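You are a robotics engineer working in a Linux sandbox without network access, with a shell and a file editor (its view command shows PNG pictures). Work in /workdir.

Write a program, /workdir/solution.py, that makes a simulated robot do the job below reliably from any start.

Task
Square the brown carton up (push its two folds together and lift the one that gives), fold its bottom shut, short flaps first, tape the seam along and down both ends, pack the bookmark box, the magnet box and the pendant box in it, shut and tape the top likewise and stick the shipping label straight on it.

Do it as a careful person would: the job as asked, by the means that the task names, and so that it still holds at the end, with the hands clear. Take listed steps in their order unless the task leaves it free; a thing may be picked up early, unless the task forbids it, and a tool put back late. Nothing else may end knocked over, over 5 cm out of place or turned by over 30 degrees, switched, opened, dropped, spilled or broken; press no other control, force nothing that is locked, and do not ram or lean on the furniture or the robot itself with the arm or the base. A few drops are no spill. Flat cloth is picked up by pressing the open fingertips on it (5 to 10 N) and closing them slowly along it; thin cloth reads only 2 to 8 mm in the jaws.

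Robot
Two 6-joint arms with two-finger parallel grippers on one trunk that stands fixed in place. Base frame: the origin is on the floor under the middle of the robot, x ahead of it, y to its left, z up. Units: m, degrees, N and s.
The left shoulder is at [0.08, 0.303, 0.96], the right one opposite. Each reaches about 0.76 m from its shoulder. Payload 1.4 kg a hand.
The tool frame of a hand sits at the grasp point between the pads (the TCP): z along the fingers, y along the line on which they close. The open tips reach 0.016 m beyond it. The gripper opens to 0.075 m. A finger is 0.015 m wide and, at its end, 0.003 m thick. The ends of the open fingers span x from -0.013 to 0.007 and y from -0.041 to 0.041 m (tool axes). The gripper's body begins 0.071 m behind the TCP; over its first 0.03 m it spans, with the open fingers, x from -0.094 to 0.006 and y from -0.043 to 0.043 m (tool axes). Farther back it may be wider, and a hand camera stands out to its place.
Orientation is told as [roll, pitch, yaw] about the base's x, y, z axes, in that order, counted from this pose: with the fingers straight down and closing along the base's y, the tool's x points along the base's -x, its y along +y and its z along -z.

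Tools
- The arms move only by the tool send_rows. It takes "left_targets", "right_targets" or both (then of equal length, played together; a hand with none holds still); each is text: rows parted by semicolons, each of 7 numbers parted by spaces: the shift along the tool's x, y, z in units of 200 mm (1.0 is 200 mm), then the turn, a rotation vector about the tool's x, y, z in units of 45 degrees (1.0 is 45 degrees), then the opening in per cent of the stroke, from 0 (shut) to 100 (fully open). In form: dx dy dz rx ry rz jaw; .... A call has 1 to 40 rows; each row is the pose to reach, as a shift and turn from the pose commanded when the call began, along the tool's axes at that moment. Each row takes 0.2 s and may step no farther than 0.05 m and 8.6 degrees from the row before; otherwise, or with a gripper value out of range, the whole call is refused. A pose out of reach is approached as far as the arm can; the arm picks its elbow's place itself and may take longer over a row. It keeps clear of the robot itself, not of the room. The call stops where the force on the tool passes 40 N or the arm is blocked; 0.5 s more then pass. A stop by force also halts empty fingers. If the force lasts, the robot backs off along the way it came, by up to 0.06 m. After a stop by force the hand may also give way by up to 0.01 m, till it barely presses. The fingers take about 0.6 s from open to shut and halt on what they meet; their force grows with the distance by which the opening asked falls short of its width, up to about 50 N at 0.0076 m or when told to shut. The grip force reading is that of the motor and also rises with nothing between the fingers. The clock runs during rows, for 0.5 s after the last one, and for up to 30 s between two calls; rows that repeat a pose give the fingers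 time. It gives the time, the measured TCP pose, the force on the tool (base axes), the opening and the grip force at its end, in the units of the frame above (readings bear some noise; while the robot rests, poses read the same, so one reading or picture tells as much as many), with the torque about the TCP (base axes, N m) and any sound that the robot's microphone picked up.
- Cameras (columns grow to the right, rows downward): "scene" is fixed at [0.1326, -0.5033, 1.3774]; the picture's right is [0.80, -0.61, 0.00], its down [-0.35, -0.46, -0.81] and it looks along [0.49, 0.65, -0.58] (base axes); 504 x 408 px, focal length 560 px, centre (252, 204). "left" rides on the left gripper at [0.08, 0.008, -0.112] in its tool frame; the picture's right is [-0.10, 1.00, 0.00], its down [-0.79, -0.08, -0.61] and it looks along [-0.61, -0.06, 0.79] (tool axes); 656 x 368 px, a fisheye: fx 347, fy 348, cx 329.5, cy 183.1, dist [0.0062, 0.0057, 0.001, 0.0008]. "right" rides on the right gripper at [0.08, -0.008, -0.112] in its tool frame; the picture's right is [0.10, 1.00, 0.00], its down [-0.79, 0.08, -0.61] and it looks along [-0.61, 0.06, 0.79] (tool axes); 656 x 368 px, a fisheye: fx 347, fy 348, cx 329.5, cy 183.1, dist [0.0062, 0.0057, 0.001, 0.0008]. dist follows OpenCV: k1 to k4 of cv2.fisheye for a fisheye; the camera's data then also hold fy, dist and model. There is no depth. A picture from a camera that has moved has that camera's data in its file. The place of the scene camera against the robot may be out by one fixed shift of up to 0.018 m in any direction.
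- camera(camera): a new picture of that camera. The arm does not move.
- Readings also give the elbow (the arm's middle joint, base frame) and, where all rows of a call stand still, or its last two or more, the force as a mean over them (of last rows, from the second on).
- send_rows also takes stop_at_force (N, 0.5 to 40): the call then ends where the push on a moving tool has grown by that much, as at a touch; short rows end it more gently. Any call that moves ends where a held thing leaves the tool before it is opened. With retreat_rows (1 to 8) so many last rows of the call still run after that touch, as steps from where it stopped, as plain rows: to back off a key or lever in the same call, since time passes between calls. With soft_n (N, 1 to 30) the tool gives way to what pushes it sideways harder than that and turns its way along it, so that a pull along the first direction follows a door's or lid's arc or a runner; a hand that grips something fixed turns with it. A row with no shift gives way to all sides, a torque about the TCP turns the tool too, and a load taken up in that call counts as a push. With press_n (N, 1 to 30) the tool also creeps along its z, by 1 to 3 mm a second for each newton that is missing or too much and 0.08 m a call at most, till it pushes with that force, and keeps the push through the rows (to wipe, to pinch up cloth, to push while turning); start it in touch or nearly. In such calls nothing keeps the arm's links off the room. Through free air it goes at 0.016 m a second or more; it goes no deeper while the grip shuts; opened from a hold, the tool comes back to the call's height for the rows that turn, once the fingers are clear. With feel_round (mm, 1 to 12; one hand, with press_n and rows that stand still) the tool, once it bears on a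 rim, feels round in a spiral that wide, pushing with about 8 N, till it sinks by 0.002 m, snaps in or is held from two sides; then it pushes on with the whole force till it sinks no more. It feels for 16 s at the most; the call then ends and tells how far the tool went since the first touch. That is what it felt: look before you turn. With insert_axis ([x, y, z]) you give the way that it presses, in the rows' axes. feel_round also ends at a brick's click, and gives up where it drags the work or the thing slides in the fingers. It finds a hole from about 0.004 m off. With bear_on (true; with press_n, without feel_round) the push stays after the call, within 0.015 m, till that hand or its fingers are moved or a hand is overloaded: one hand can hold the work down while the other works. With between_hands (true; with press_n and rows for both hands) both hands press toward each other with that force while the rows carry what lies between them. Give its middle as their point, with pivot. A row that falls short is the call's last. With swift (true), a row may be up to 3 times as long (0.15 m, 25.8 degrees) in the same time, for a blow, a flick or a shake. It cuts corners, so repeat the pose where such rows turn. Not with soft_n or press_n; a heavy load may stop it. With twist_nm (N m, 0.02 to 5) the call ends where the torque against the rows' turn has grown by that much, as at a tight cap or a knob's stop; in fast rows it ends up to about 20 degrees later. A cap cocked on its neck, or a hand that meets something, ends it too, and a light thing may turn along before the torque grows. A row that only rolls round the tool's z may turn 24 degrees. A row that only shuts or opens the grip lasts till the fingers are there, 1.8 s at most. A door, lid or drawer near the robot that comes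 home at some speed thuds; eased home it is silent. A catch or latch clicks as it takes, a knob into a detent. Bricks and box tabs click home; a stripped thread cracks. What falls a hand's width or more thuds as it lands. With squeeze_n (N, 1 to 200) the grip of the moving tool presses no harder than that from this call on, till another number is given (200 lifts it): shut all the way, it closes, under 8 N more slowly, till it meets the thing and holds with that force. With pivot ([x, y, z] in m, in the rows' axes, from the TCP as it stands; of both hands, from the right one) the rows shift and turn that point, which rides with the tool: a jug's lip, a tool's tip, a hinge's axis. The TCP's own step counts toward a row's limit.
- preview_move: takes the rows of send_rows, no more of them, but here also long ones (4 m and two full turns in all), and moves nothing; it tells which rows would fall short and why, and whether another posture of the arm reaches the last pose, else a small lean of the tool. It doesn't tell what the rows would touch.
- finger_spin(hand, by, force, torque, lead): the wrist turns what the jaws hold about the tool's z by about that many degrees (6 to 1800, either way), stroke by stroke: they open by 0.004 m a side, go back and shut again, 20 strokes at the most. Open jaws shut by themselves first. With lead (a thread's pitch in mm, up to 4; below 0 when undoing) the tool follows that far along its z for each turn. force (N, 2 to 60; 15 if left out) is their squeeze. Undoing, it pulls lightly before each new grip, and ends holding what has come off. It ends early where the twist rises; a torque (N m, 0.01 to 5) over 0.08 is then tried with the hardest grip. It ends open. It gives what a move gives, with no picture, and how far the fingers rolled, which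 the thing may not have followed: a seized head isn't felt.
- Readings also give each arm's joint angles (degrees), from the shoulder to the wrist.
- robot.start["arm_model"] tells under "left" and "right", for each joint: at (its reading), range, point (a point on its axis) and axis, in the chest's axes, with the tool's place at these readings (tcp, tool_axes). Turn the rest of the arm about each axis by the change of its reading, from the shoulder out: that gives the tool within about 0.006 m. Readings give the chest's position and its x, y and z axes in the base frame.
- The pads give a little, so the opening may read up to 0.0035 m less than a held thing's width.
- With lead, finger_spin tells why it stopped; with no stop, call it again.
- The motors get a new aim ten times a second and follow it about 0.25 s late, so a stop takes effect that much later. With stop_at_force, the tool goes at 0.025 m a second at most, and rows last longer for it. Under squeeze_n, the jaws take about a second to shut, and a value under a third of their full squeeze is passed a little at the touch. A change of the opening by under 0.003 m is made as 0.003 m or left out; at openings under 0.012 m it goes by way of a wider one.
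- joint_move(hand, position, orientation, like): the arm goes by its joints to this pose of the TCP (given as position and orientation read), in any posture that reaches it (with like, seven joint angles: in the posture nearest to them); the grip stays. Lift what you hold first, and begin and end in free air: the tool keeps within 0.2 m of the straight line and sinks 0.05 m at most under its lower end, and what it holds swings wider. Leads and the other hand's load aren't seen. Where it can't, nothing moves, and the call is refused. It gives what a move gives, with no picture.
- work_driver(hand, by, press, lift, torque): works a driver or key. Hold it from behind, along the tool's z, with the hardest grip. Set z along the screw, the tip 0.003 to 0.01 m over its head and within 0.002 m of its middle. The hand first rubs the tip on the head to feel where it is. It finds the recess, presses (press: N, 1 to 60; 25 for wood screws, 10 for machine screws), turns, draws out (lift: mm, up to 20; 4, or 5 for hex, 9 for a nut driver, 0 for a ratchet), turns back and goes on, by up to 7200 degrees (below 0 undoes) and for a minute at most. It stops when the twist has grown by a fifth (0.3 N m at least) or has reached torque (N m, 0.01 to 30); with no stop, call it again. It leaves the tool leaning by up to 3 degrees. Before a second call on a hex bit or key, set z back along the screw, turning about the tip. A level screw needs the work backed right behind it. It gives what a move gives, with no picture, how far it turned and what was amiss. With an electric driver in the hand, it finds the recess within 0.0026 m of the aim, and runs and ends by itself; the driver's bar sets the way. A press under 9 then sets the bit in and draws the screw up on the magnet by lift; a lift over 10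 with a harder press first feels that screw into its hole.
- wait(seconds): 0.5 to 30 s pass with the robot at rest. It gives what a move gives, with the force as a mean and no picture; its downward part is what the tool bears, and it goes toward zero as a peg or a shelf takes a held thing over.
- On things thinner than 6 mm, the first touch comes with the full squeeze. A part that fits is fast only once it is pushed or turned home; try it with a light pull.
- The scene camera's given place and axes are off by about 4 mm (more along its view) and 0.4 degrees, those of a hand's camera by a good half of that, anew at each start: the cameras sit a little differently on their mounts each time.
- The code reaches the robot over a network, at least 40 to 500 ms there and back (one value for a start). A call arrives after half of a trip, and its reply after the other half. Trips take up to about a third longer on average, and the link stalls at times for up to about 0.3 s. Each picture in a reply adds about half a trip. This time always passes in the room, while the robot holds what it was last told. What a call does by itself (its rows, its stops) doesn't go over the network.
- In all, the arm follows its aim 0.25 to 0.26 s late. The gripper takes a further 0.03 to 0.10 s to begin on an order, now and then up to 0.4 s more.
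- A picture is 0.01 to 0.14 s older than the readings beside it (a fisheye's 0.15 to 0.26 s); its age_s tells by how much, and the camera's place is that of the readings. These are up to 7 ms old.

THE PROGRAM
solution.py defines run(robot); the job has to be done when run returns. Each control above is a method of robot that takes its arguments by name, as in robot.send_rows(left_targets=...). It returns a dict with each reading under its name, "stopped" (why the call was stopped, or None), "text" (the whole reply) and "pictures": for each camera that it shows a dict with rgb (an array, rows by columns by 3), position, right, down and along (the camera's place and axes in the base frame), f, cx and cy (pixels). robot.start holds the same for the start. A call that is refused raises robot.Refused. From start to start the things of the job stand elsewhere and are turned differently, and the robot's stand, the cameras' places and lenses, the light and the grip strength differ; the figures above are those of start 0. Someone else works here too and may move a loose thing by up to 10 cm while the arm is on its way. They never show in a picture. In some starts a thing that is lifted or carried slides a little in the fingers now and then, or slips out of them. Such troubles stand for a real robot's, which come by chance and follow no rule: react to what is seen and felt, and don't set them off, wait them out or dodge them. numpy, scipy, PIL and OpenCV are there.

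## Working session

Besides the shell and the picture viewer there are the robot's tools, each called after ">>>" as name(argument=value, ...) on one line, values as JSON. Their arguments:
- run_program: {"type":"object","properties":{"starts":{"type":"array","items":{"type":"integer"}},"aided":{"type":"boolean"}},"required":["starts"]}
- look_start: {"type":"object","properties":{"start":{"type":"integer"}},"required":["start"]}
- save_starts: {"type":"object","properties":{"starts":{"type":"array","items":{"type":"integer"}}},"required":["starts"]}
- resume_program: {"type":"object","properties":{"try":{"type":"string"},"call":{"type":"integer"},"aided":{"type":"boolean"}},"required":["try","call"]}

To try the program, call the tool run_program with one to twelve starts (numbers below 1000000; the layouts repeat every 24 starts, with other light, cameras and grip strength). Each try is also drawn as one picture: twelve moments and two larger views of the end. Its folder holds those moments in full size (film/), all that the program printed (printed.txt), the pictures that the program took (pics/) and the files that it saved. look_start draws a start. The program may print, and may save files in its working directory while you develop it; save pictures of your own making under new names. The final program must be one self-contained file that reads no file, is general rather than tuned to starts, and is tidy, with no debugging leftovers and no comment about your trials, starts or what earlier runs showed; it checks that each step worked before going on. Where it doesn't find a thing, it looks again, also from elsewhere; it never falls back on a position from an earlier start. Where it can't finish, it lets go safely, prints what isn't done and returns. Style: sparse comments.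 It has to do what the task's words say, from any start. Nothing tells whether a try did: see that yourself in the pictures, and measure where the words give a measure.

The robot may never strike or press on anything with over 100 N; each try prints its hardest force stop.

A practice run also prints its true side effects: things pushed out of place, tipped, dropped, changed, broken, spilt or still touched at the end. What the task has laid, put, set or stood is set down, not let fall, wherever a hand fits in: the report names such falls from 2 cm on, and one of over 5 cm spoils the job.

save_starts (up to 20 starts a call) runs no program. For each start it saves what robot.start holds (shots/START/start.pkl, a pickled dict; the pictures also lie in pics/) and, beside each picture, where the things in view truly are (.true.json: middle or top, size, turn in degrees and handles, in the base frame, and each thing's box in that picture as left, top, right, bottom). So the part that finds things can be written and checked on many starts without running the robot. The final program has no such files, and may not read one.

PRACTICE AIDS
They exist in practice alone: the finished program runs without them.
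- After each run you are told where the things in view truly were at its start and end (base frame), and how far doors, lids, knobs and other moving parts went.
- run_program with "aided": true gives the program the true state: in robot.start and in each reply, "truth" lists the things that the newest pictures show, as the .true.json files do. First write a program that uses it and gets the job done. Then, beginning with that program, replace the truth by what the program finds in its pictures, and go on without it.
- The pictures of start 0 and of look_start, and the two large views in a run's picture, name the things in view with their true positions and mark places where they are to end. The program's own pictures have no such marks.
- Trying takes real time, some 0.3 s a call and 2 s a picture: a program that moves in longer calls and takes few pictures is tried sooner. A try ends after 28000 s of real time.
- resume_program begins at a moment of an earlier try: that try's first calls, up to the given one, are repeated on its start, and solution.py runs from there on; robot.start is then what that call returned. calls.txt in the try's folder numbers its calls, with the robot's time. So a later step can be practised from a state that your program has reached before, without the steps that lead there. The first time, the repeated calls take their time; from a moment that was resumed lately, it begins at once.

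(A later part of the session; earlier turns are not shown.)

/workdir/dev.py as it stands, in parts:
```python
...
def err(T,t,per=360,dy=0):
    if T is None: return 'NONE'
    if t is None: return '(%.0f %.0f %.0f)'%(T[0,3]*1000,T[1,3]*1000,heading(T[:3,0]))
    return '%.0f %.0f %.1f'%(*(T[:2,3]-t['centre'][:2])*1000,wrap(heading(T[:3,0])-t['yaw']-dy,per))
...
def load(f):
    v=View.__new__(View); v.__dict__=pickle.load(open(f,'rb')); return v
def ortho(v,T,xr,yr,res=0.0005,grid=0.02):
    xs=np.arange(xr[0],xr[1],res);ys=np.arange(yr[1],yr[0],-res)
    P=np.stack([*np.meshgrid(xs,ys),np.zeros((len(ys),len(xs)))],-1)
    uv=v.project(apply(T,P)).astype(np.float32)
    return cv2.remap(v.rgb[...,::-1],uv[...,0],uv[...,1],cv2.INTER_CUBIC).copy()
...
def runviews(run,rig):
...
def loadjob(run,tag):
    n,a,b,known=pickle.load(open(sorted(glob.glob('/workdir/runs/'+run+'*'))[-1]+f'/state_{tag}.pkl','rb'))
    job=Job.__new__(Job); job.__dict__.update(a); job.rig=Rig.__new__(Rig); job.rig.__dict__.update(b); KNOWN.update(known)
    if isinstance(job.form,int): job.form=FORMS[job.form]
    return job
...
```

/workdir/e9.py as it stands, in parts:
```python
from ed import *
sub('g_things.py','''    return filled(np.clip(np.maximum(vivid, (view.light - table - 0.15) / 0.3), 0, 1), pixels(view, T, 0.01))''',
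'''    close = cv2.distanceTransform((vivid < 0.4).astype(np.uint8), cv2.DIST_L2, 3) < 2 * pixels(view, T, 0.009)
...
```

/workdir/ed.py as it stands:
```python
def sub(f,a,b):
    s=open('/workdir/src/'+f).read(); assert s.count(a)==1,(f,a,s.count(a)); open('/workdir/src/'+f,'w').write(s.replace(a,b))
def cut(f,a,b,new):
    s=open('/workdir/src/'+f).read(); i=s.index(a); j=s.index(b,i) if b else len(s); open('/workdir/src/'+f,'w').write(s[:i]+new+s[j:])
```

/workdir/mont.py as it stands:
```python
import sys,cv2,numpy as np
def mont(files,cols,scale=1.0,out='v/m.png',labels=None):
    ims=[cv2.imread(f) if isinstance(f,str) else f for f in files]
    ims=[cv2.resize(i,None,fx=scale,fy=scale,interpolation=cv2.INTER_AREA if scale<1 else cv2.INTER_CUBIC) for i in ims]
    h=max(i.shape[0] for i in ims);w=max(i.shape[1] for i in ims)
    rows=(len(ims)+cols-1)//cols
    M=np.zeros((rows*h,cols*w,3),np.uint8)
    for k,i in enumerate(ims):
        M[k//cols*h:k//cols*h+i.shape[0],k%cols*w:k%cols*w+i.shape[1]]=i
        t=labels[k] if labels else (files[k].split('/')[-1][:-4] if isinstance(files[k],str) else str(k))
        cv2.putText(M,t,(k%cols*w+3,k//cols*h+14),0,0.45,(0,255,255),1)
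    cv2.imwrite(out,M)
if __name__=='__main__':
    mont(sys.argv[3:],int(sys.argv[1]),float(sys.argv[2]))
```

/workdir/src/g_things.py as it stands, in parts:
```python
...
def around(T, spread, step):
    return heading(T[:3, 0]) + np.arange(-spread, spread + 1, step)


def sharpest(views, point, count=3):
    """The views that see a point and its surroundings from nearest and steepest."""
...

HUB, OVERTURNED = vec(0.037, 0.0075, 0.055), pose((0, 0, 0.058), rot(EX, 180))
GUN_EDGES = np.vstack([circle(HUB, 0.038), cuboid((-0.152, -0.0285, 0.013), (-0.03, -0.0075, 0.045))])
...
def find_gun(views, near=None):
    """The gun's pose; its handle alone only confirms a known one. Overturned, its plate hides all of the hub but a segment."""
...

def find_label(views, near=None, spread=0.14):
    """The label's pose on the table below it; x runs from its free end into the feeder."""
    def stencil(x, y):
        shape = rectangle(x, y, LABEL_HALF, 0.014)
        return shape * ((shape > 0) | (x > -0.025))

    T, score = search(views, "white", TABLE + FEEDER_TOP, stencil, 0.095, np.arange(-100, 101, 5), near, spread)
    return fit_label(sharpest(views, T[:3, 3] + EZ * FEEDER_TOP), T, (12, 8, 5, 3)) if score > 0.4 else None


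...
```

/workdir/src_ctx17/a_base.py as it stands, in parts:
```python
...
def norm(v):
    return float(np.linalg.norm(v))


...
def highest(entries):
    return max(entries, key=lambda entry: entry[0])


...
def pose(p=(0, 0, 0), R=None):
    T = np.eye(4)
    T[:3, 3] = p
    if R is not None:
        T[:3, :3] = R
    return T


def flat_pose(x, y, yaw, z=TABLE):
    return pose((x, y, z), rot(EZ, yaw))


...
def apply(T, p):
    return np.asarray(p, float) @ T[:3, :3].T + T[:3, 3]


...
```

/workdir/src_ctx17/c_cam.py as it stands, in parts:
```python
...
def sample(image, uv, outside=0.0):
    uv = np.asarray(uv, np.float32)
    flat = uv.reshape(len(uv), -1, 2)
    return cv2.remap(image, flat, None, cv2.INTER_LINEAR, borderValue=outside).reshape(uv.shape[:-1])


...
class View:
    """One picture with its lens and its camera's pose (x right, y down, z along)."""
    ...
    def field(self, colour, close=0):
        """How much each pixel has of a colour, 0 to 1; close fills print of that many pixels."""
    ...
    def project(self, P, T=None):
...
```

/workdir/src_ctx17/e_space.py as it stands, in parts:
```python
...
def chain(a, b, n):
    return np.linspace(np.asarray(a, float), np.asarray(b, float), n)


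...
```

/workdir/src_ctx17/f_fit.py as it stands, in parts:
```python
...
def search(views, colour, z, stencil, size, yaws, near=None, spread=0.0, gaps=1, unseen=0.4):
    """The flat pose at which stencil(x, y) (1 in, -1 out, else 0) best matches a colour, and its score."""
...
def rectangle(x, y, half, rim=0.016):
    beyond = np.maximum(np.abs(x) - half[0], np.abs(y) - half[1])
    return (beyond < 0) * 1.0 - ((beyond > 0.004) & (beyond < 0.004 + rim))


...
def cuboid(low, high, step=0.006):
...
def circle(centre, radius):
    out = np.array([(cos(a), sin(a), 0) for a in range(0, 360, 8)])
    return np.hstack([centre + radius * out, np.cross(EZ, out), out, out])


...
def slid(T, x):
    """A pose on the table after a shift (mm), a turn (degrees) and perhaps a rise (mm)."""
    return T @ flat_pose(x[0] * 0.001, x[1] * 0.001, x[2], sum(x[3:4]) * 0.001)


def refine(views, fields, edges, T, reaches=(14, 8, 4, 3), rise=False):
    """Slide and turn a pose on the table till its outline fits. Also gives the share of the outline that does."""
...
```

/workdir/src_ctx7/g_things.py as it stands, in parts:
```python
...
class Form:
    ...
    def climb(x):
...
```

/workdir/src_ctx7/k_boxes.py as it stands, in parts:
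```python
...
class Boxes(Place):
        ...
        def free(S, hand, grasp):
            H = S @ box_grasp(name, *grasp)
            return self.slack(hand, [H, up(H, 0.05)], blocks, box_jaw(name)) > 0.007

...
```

```bash
cd /workdir && ls runs/074_start58/pics/*.png runs/075_start58/pics/*.png runs/082_start44/pics/*.png | sed 's/.*\/\(0[0-9]*\)_start[0-9]*\/pics\//\1:/' | tr '\n' ' ' | cut -c1-1400; ls runs/074_start58 runs/082_start44 runs/071_start58 | tr '\n' ' '; cat > t84.py <<'E'
from dev import *
job=loadjob('087_start61',1); rig=job.rig; ims=[]
for name,v in runviews('087_start61',rig):
    k=int(name.split('_')[0])
    if v.name!='right' or k>120 or v.T[1,3]>-0.28: continue
    T=find_gun([v],job.gun_turned)
    if T is None or gap(T,job.gun_turned)[1]>20: continue
    im=ortho(v,up(T,0.003),(-0.17,0.18),(-0.1,0.1),res=0.0005)
    for x in np.arange(-0.15,0.18,0.05): cv2.line(im,(int((x+0.17)*2000),0),(int((x+0.17)*2000),400),(0,255,0),1)
    for y in (-0.05,0,0.05): cv2.line(im,(0,int((0.1-y)*2000)),(700,int((0.1-y)*2000)),(0,255,0),1)
    ims.append(im); print(name,apply(inv(T),v.T[:3,3]))
cv2.imwrite('v/m.png',np.hstack(ims[:2]))
E
python3 t84.py
```

```text
074:212_scene.png 074:215_left.png 074:218_right.png 074:224_scene.png 074:228_left.png 074:231_right.png 074:234_left.png 074:238_right.png 074:248_left.png 074:251_right.png 074:258_scene.png 074:264_scene.png 074:266_scene.png 074:268_scene.png 074:270_scene.png 074:272_scene.png 074:274_scene.png 074:276_scene.png 074:278_scene.png 074:280_scene.png 074:282_scene.png 074:284_scene.png 074:286_scene.png 074:288_scene.png 074:290_scene.png 074:292_scene.png 074:297_left.png 074:300_left.png 074:303_right.png 074:307_left.png 074:310_right.png 074:319_left.png 074:322_right.png 074:328_scene.png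 074:330_scene.png 074:332_scene.png 074:334_scene.png 074:336_scene.png 074:338_scene.png 074:340_scene.png 074:342_scene.png 074:347_left.png 074:350_right.png 074:351_scene.png 075:212_scene.png 075:215_left.png 075:218_right.png 075:222_scene.png 075:224_scene.png 075:227_left.png 075:230_right.png 075:235_scene.png 075:237_scene.png 075:240_left.png 075:243_right.png 075:253_left.png 075:256_right.png 082:150_right.png 082:153_right.png 082:157_right.png 082:160_right.png 082:166_scene.png 082:168_scene.png 082:171_scene.png 082:172_right.png 082:174_scene.png 082:175_right.png 082:178_scene.png 082:180_scene.png 082:185_right.png 082:188_right.png 082:200_right.png 
runs/071_start58: calls.txt film.png printed.txt solution.py  runs/074_start58: calls.txt film film.png log.txt pics printed.txt solution.py state_4.pkl texts.txt  runs/082_start44: calls.txt film film.png log.txt pics printed.txt solution.py texts.txt 100_right [-0.147 -0.095  0.283]
```

View /workdir/v/m.png

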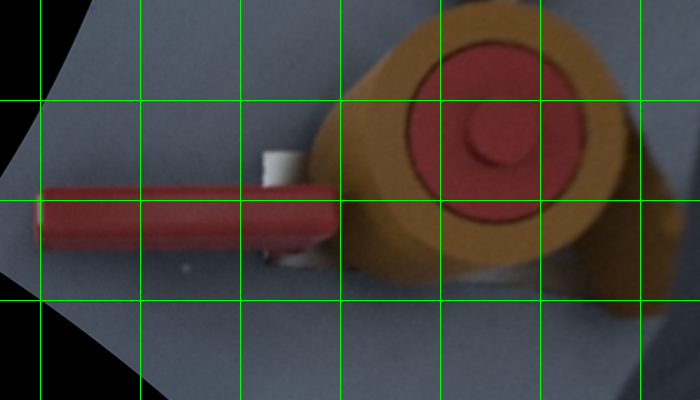

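```bash
cd /workdir && cat > t85.py <<'E'
# dataset of gun views
from dev import *
out={}
job=loadjob('087_start61',10)
out['edge']=[(n,v.__dict__) for n,v in runviews('087_start61',job.rig) if int(n.split('_')[0])>=522]
for r in ('081_start44','082_start44'):
    job=loadjob('072_start44',1)
    out[r]=[(n,v.__dict__) for n,v in runviews(r,job.rig)]
pickle.dump(out,open('guns.pkl','wb'))
for k,L in out.items():
    s=[]
    for n,d in L:
        v=View.__new__(View); v.__dict__=d; T=find_gun([v])
        s.append(n[:5]+err(T,None)+('' if T is None or T[2,2]>0 else 'O'))
    print(k,*s)
E
python3 t85.py; python3 mont.py 3 0.75 runs/082_start44/pics/{150,153,157,160,185,188}_right.png
```

```text
edge 522_rNONE 525_rNONE 528_rNONE 532_rNONE 535_rNONE 538_rNONE 541_rNONE 545_lNONE 548_l(510 -420 97) 551_rNONE 554_rNONE 558_rNONE 562_rNONE 567_rNONE 570_rNONE 573_rNONE 576_rNONE 579_rNONE 582_rNONE 585_rNONE 589_lNONE 592_lNONE
081_start44 122_rNONE 125_rNONE 136_r(475 -421 122)O 139_r(474 -424 121)O 142_r(474 -422 121)O 146_r(472 -418 121)O
082_start44 150_rNONE 153_r(473 -420 121)O 157_rNONE 160_rNONE 172_r(713 -791 130) 175_rNONE 185_r(504 -428 29) 188_rNONE 200_rNONE
```

View /workdir/v/m.png

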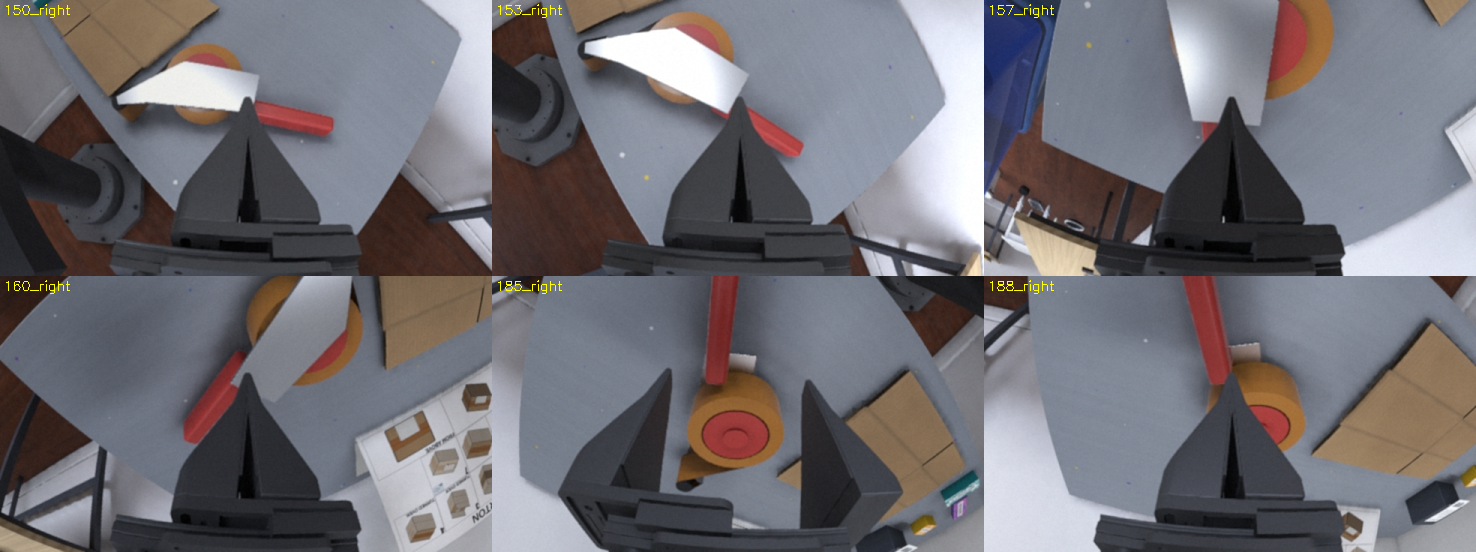

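```bash
cd /workdir && cat > t86.py <<'E'
from dev import *
D=pickle.load(open('guns.pkl','rb'))
def V(k,n):
    v=View.__new__(View); v.__dict__=dict(D[k])[n]; return v
if __name__=='__main__':
    ims=[]
    for k,n in (('082_start44','153_right'),('081_start44','139_right')):
        v=V(k,n); T=find_gun([v])
        im=ortho(v,T,(-0.17,0.18),(-0.1,0.1),res=0.0005)
        for x in np.arange(-0.15,0.18,0.05): cv2.line(im,(int((x+0.17)*2000),0),(int((x+0.17)*2000),400),(0,255,0),1)
        for y in (-0.05,0,0.05): cv2.line(im,(0,int((0.1-y)*2000)),(700,int((0.1-y)*2000)),(0,255,0),1)
        ims.append(im); print(apply(inv(T),v.T[:3,3]))
    cv2.imwrite('v/m.png',np.hstack(ims[:2]))
E
python3 t86.py
```

```text
[-0.007 -0.115 -0.275]
[ 0.147 -0.043 -0.32 ]
```

View /workdir/v/m.png

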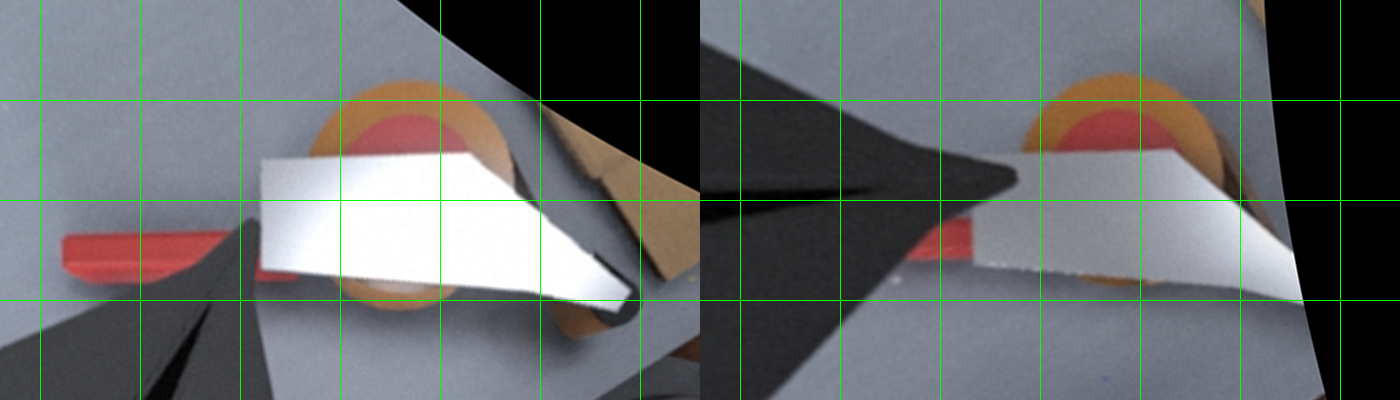

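```bash
cd /workdir && python3 - <<'E'
from ed import *
cut('g_things.py','HUB, OVERTURNED =','def find_label','''def disc(x, y, radius, *levels):
    return np.array([(x + radius * cos(a), y + radius * sin(a), z) for a in range(0, 360, 20) for z in levels])


HUB, OVERTURNED = vec(0.037, 0.0075, 0.055), pose((0, 0, 0.058), rot(EX, 180))
GUN_EDGES = np.vstack([circle(HUB, 0.038), cuboid((-0.152, -0.0285, 0.013), (-0.03, -0.0075, 0.045))])
GUN_EDGES = GUN_EDGES[GUN_EDGES[:, 0] != -0.03]
GUN_RED = (circle(HUB, 0.026)[:, :3], chain((-0.145, -0.018, 0.045), (-0.035, -0.018, 0.045), 45))
GUN_PLATE = np.array([(-0.037, 0.022, 0), (0.066, 0.024, 0), (0.146, -0.046, 0), (0.139, -0.054, 0), (-0.037, -0.033, 0)])
GUN_SOLIDS = (("red", np.array(list(itertools.product((-0.152, -0.09, -0.022), (-0.0285, -0.0075), (0.013, 0.045))))),
              ("tape", disc(*HUB[:2], 0.053, 0.005, 0.053)),
              ("tape", np.array([(x, y, z) for x, y in ((0.085, 0.01), (0.125, -0.062), (0.14, -0.062)) for z in (0.005, 0.053)])))
# The gun rests on its plate, overturned, or on either edge.
GUN_RESTS = (np.eye(4), pose((0, 0, 0.056), rot(EY, -4) @ rot(EX, 180)),
             pose((0, -0.029, 0.047), rot(EY, -21) @ rot(EX, -90)), pose((0, 0.029, 0.046), rot(EY, -7) @ rot(EX, 90)))


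def spot_gun(views, near, yaws):
    """The gun on its plate; its handle alone only confirms a known pose."""
    def stencil(x, y):
        hub = np.hypot(x - HUB[0], y - HUB[1])
        return np.where(hub < 0.062, (hub < 0.036) * 0.6 - (hub > 0.043), rectangle(x + 0.09, y + 0.018, (0.06, 0.011)))

    T, score = search(views, "red", TABLE + 0.048, stencil, 0.18, yaws, None if near is None else near[:3, 3], 0.14)
    if score < 0.25:
        return None
    views = sharpest(views, T[:3, 3])
    fields = [v.field("red", 3) for v in views]
    T, share = refine(views, fields, GUN_EDGES, T)
    hub, handle = (np.max([sample(f * (1 - v.hidden), v.project(apply(T, part))) for v, f in zip(views, fields)], 0).mean()
                   for part in GUN_RED)
    return T if share > 0.4 and handle > 0.5 and (hub > 0.2 or near is not None and gap(T, near)[0] < 0.025) else None


def gun_painter(view):
    """A function that draws the gun at a pose; it gives the areas that should be red and tape, and how much of them is."""
    free, *fields = (cv2.resize(image * (1 - view.hidden), None, fx=0.5, fy=0.5, interpolation=cv2.INTER_AREA)
                     for image in (1, view.field("red", 3), view.field("tape", 3)))

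    def paint(G):
        eye, mask = apply(inv(G), view.T[:3, 3]), np.zeros(free.shape, np.uint8)
        parts = sorted(GUN_SOLIDS, key=lambda part: -norm(part[1].mean(0) - eye))
        if not 0 < eye[2] < HUB[2]:
            parts += [("red", disc(*HUB[:2], 0.038, np.clip(eye[2], 0.005, HUB[2])))] + [("plate", GUN_PLATE)] * int(eye[2] < 0)
        for colour, points in parts:
            uv = np.clip(view.project(apply(G, points)), -500, 1200)
            cv2.fillConvexPoly(mask, cv2.convexHull((uv * 8 - 4).astype(np.int32)), ("plate", "red", "tape").index(colour), shift=4)
        return np.array([(free[mask == k].sum(), field[mask == k].sum()) for k, field in enumerate(fields, 1)]).T

    return paint


def find_gun(views, near=None):
    """The gun's pose, whichever way it rests."""
    plain = None if near is None else spot_gun(views, near, around(near, 15, 5))
    if plain is not None and gap(plain, near)[0] < 0.025:
        return plain
    plain = spot_gun(views, near, np.arange(-180, 180, 5))
    handle, score = search(views, "red", TABLE + 0.035, lambda x, y: rectangle(x, y, (0.055, 0.014)), 0.09, np.arange(0, 180, 6),
                           None if near is None else near[:3, 3], 0.22)
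    if score < 0.25:
        return plain
    painters = [gun_painter(view) for view in sharpest(views, handle[:3, 3])]

    def merit(G):
        return sum(((-0.45, 1) @ paint(G)) @ (1, 0.5) for paint in painters)

    def fitted(rest, T):
        value, x = climb(lambda x: merit(slid(T, x) @ pose(EX * 0.05) @ rest), vec(-50, 0, 0), np.diag([4, 4, 2]))
        return value, slid(T, x) @ pose(EX * 0.05) @ rest

    starts = [(rest, handle @ flat_pose(0, 0, yaw, 0) @ pose(EX * 0.085)) for rest in GUN_RESTS for yaw in (0, 180)]
    G = highest(fitted(*start) for start in starts + [(np.eye(4), plain)] * (plain is not None))[1]
    due, there = sum(paint(G) for paint in painters)
    if plain is None or G[2, 2] < 0.9: print("      gun", err(plain, None), err(G, None), G[2, 1:3].round(1), due.round(), (there / (due + 1)).round(2))  # DEBUG
    if (due < 150).any() or (there < 0.6 * due).any() or G[2, 2] > 0.9 and plain is not None:
        return plain
    return G @ inv(GUN_RESTS[1]) @ OVERTURNED if G[2, 2] < -0.9 else G


''')
E
cat > t87.py <<'E'
from t86 import *
for k,L in D.items():
    for n,d in L:
        t=time.time(); print(k,n,end=''); T=find_gun([V(k,n)]); print('      ->',err(T,None),'' if T is None else T[2,1:3].round(1),'%.1fs'%(time.time()-t))
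E
python3 t87.py | paste -sd' ' | sed 's/s \(edge\|08\)/s\n\1/g' | sed 's/  */ /g'
```

```text
edge 522_right gun NONE (632 -500 -20) [ 0. -1.] [409. 404.] [0.53 0.71] -> NONE 0.8s
edge 525_right gun NONE (515 -557 18) [ 0. -1.] [269. 0.] [0.9 0. ] -> NONE 0.8s
edge 528_right gun NONE (515 -505 44) [-0.9 0. ] [2039. 2389.] [0.86 0.84] -> (515 -505 44) [-0.9 0. ] 0.9s
edge 532_right gun NONE (511 -503 42) [-0.9 0. ] [2018. 544.] [0.92 0.89] -> (511 -503 42) [-0.9 0. ] 0.7s
edge 535_right gun NONE (527 -579 4) [ 0. -1.] [579. 0.] [0.85 0. ] -> NONE 0.7s
edge 538_right -> NONE 0.5s
edge 541_right -> NONE 0.5s
edge 545_left gun NONE (537 -622 -95) [0. 1.] [197. 138.] [0.79 0.57] -> NONE 0.8s
edge 548_left gun (510 -420 97) (577 -630 -78) [1. 0.] [167. 60.] [0.77 0.78] -> (510 -420 97) [0. 1.] 0.8s
edge 551_right gun NONE (512 -504 42) [-0.9 0. ] [1447. 1890.] [0.88 0.72] -> (512 -504 42) [-0.9 0. ] 0.7s
edge 554_right gun NONE (516 -504 42) [-0.9 0. ] [1172. 3464.] [0.84 0.82] -> (516 -504 42) [-0.9 0. ] 0.7s
edge 558_right gun NONE (510 -508 43) [-0.9 0. ] [ 842. 1302.] [0.91 0.88] -> (510 -508 43) [-0.9 0. ] 0.7s
edge 562_right gun NONE (513 -503 42) [-0.9 0. ] [1066. 1484.] [0.96 0.84] -> (513 -503 42) [-0.9 0. ] 0.7s
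edge 567_right gun NONE (513 -507 43) [-0.9 0. ] [855. 792.] [0.95 0.86] -> (513 -507 43) [-0.9 0. ] 0.9s
edge 570_right gun NONE (513 -503 44) [-0.9 0. ] [ 564. 2626.] [0.93 0.91] -> (513 -503 44) [-0.9 0. ] 0.9s
edge 573_right gun NONE (514 -506 43) [-0.9 0. ] [2693. 2318.] [0.9 0.87] -> (514 -506 43) [-0.9 0. ] 0.7s
edge 576_right gun NONE (507 -504 44) [-0.9 0. ] [1556. 144.] [0.92 0.41] -> NONE 0.7s
edge 579_right -> NONE 0.5s
edge 582_right -> NONE 0.5s
edge 585_right -> NONE 0.6s
edge 589_left gun NONE (528 -698 -61) [0. 1.] [ 58. 109.] [0.9 0.58] -> NONE 0.7s
edge 592_left gun NONE (566 -616 -82) [1. 0.] [183. 80.] [0.72 0.65] -> NONE 0.7s
081_start44 122_right gun NONE (1008 313 91) [-0.9 0. ] [202. 114.] [0.98 0. ] -> NONE 0.7s
081_start44 125_right gun NONE (582 -595 -69) [0. 1.] [956. 574.] [0.99 0. ] -> NONE 0.6s
081_start44 136_right gun NONE (542 -498 -75) [0. 1.] [1244. 52.] [0.45 0. ] -> NONE 0.7s
081_start44 139_right gun NONE (547 -501 -72) [0. 1.] [489. 0.] [0.4 0. ] -> NONE 0.7s
081_start44 142_right gun NONE (532 -593 -61) [ 0. -1.] [314. 129.] [0.94 0. ] -> NONE 0.6s
081_start44 146_right gun NONE (474 -421 122) [ 0. -1.] [897. 841.] [0.85 0.54] -> NONE 0.7s
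082_start44 150_right gun NONE (508 -504 -88) [0. 1.] [196. 0.] [0.54 0. ] -> NONE 0.8s
082_start44 153_right gun NONE (473 -422 121) [ 0. -1.] [624. 911.] [0.82 0.4 ] -> NONE 0.8s
082_start44 157_right gun NONE (429 -268 128) [ 0. -1.] [1090. 0.] [0.74 0. ] -> NONE 0.7s
082_start44 160_right gun NONE (476 -420 123) [ 0. -1.] [1107. 1393.] [0.91 0.84] -> (476 -420 123) [ 0. -1.] 0.8s
082_start44 172_right -> (713 -791 130) [0. 1.] 0.8s
082_start44 175_right -> NONE 0.5s
082_start44 185_right -> (504 -428 29) [0. 1.] 0.7s
082_start44 188_right gun NONE (503 -430 29) [0. 1.] [1689. 1138.] [0.9 0.93] -> (503 -430 29) [0. 1.] 0.7s
082_start44 200_right gun NONE (515 -442 48) [0. 1.] [1210. 717.] [0.91 0.84] -> (515 -442 48) [0. 1.] 0.6s
```

```bash
cd /workdir && cat > t88.py <<'E'
from t86 import *
rows=[]
for k,n in (('081_start44','136_right'),('082_start44','150_right'),('edge','522_right')):
    v=V(k,n); g=lambda f: cv2.cvtColor((f*255).astype(np.uint8),cv2.COLOR_GRAY2BGR)
    f=(np.dstack([v.hidden*0.5,v.field('tape',3),v.field('red',3)])*255).astype(np.uint8)
    f2=(np.dstack([v.hidden*0.5,v.field('brown',3),v.field('red',3)])*255).astype(np.uint8)
    rows.append(np.hstack([v.rgb[...,::-1],f,f2]))
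cv2.imwrite('v/m.png',cv2.resize(np.vstack(rows),None,fx=0.7,fy=0.7,interpolation=cv2.INTER_AREA))
E
python3 t88.py
```

```text
(no output)
```

View /workdir/v/m.png

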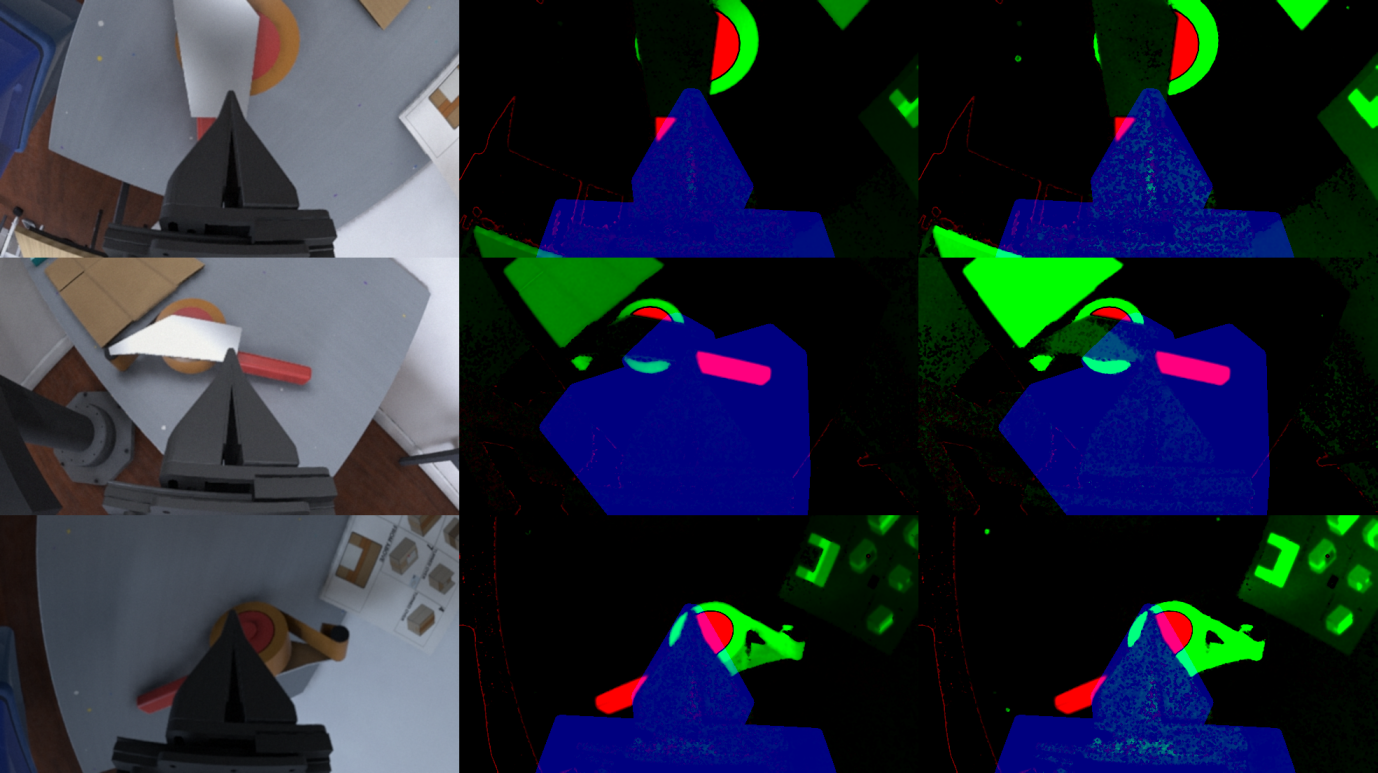

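```bash
cd /workdir && grep -n "def aim" -A7 src/a_base.py; grep -n "def gap" -A4 src/a_base.py; grep -n "def tip_at" -A4 src/*.py; sed -n 69,102p src/k_boxes.py; sed -n 69,118p src/j_place.py; grep -n "meet_wall" -A8 dry.py
```

```text
110:def aim(z, x):
111-    """Tool axes with the fingers along z and the camera's side toward x."""
112-    z = unit(z)
113-    x = unit(np.asarray(x, float) - np.dot(x, z) * z)
114-    return np.column_stack([x, np.cross(z, x), z])
115-
116-
117-def from_rpy(rpy):
105:def gap(A, B):
106-    c = (np.trace(A[:3, :3].T @ B[:3, :3]) - 1) / 2
107-    return norm(A[:3, 3] - B[:3, 3]), math.degrees(math.acos(min(1.0, max(-1.0, c))))
108-
109-
src/i_poses.py:14:def tip_at(point, R, spot=TIP):
src/i_poses.py-15-    return pose(point - R @ spot, R)
src/i_poses.py-16-
src/i_poses.py-17-
src/i_poses.py-18-def inward(C, hand):
    def drag_plan(self, T, top, balls, blocks, test):
        """A hand, its pose on a thing's top, and a place close by that passes the test and that it can drag the thing to."""
        def ease(S, hand, press):
            return self.slack(hand, [S @ press, up(S @ press, 0.04)], blocks)

        ways = [(h, pressing(top, bearing, tilt, side)) for h in HANDS for tilt in (40, 55)
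                for bearing in range(0, 360, 20) for side in (1, -1)]
        ways = [way for way in ways if ease(T, *way) > 0.004]
        steps = np.arange(-0.14, 0.141, 0.02)
        moves = sorted(itertools.product(steps, steps, (0, -15, 15, -30, 30)), key=lambda m: math.hypot(m[0], m[1], m[2] * 0.002))
        close = min(0.008, beside(placed(T, balls), blocks) - 0.002)
        for x, y, turn in [m for m in moves if math.hypot(m[0], m[1]) > 0.03] if ways else ():
            S = shifted(turned(T, apply(T, top), EZ, turn), (x, y, 0))
            if all(beside(placed(blend(T, S, s), balls), blocks) > close for s in (0.25, 0.5, 0.75, 1)) and test(S):
                way, value = first_good(ways, lambda way: min(ease(blend(T, S, s), *way) for s in (0, 0.5, 1)), 0.012)
                if value > 0.004:
                    return (*way, S)
        return None

    def drag(self, T, S, presses, force):
        """Slide a thing from T to S under the fingertips, whose poses on it are given for one hand or both."""
        def way(hand):
            A, M, B = [blend(T, S, s) @ presses[hand] for s in (0, 0.5, 1)]
            pull = (B[:3, 3] - A[:3, 3]) / max(gap(A, B)[0], 0.02) * force / 2
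            keys = ((A, 0), (A, pull), (M, pull), (B, pull), (B, 0))
            return [A] + [pushing(hand, H, (along - EZ * force, apply(H, TIP))) for H, along in keys]

        self.rest(*[h for h in HANDS if h not in presses])
        for h, press in presses.items():
            self.travel(h, up(T @ press, 0.04), jaw=0.0)
        self.rig.move(speed=0.04, turn=15, hold=1, **{h: way(h) for h in presses})
        st(self.rig, "drag")  # DEBUG
        self.rig.move(speed=0.06, **{h: [up(S @ press, z) for z in (0, 0.04)] for h, press in presses.items()})

    def on_table(self, points):
        """How far the points stay behind the table's front edge."""
        return float(apply(inv(self.edge), points[..., :3])[..., 0].min())

    def slack(self, hand, poses, blocks, jaw=0.0, partner=None):
        """The least clearance (m) over some poses; a degree of room in the joints counts as 2 mm."""
        least = room(hand, *poses) * 0.002
        for T in poses if least > 0 else ():
            balls = arm_balls(hand, T, jaw)
            least = min(least, clearance(balls, blocks), beside(placed(T, tip_balls(jaw)), blocks),
                        1.0 if partner is None else apart(balls, partner))
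            if least > 0 and beside(balls, BODY) < 0.045:
                # The robot keeps clear of itself by its own readings.
                least = min(least, beside(arm_balls(hand, self.rig.corrected(hand, T, -1), jaw), BODY))
        return least

    def partner(self, hand):
        """The other arm: where it is, and where the robot takes it to be from this one."""
        h, rig = other(hand), self.rig
        balls = np.vstack([arm_balls(h, rig.at[h], rig.jaw[h]),
                           arm_balls(h, rig.read[h], rig.jaw[h]) + (rig.at[hand] - rig.read[hand])[:, 3]])
        return balls if self.load[h] is None else np.vstack([balls, placed(rig.at[h], self.load[h])])

    def travel(self, hand, goal, jaw=None, extra=()):
        rig, load, blocks, stops = self.rig, self.load[hand], self.blocks() + list(extra), 0
        for attempt in range(5):
            way = free_way(hand, rig.cmd[hand], goal, blocks, self.partner(hand), load, rig.jaw[hand] if jaw is None else jaw, stops)
            stop = rig.move(speed=0.2 if load is None else 0.14, turn=40, jaw=jaw, **{hand: way})
            off = gap(rig.at[hand], goal)
            held_up = stop or off[0] > 0.035 or off[1] > 10
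            if off[0] > 0.005 and load is None or held_up: print("  travel off", hand, stop, np.round(off, 3), (rig.at[hand] - goal)[:3, 3])  # DEBUG
            if not held_up and (off[0] < 0.008 or load is not None or attempt > stops):
                return
            rig.resync(hand)
            if held_up:
                stops += 1
                steps = [shifted(rig.cmd[hand], 0.025 * unit(d)) for d in itertools.product((-1, 0, 1), (-1, 0, 1), (0, 1)) if any(d)]
                rig.move(speed=0.06, **{hand: max(steps, key=lambda T: self.slack(hand, [T], blocks, rig.jaw[hand], self.partner(hand)))})
        raise Failed(f"the {hand} arm does not get through")

    def rest(self, *hands):
        for h in hands:
            if max(gap(self.rig.cmd[h], rest_pose(h))) > 0.01:
                self.travel(h, rest_pose(h), jaw=0.0)

    def back_off(self):
        rig = self.rig
        rig.resync(*HANDS)
        rig.move(speed=0.06, **{h: up(rig.at[h], 0.04) for h in HANDS})

44:    def meet_wall(s,a,h,l,f,t=0): s.roll((a,h,l,f,0 if a>0 else 180,t)); return a,True
45-    def roll(s,*k): Job.roll(s,*k); s.k=k[-1]; return True
46-    def roller(s): return vec(s.k[0],0,s.k[1]) if hasattr(s,'k') else np.zeros(3)
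47-dev.white_at=lambda *a:True; dev.report=lambda j:None; dev.find_flat=lambda v:None
48-_k=[0]
49-def _fl(v,T,*r): return None if r else T
50-dev.fit_label=_fl
51-def one(n):
52-    buf=io.StringIO(); t=time.time(); res='ok'
```

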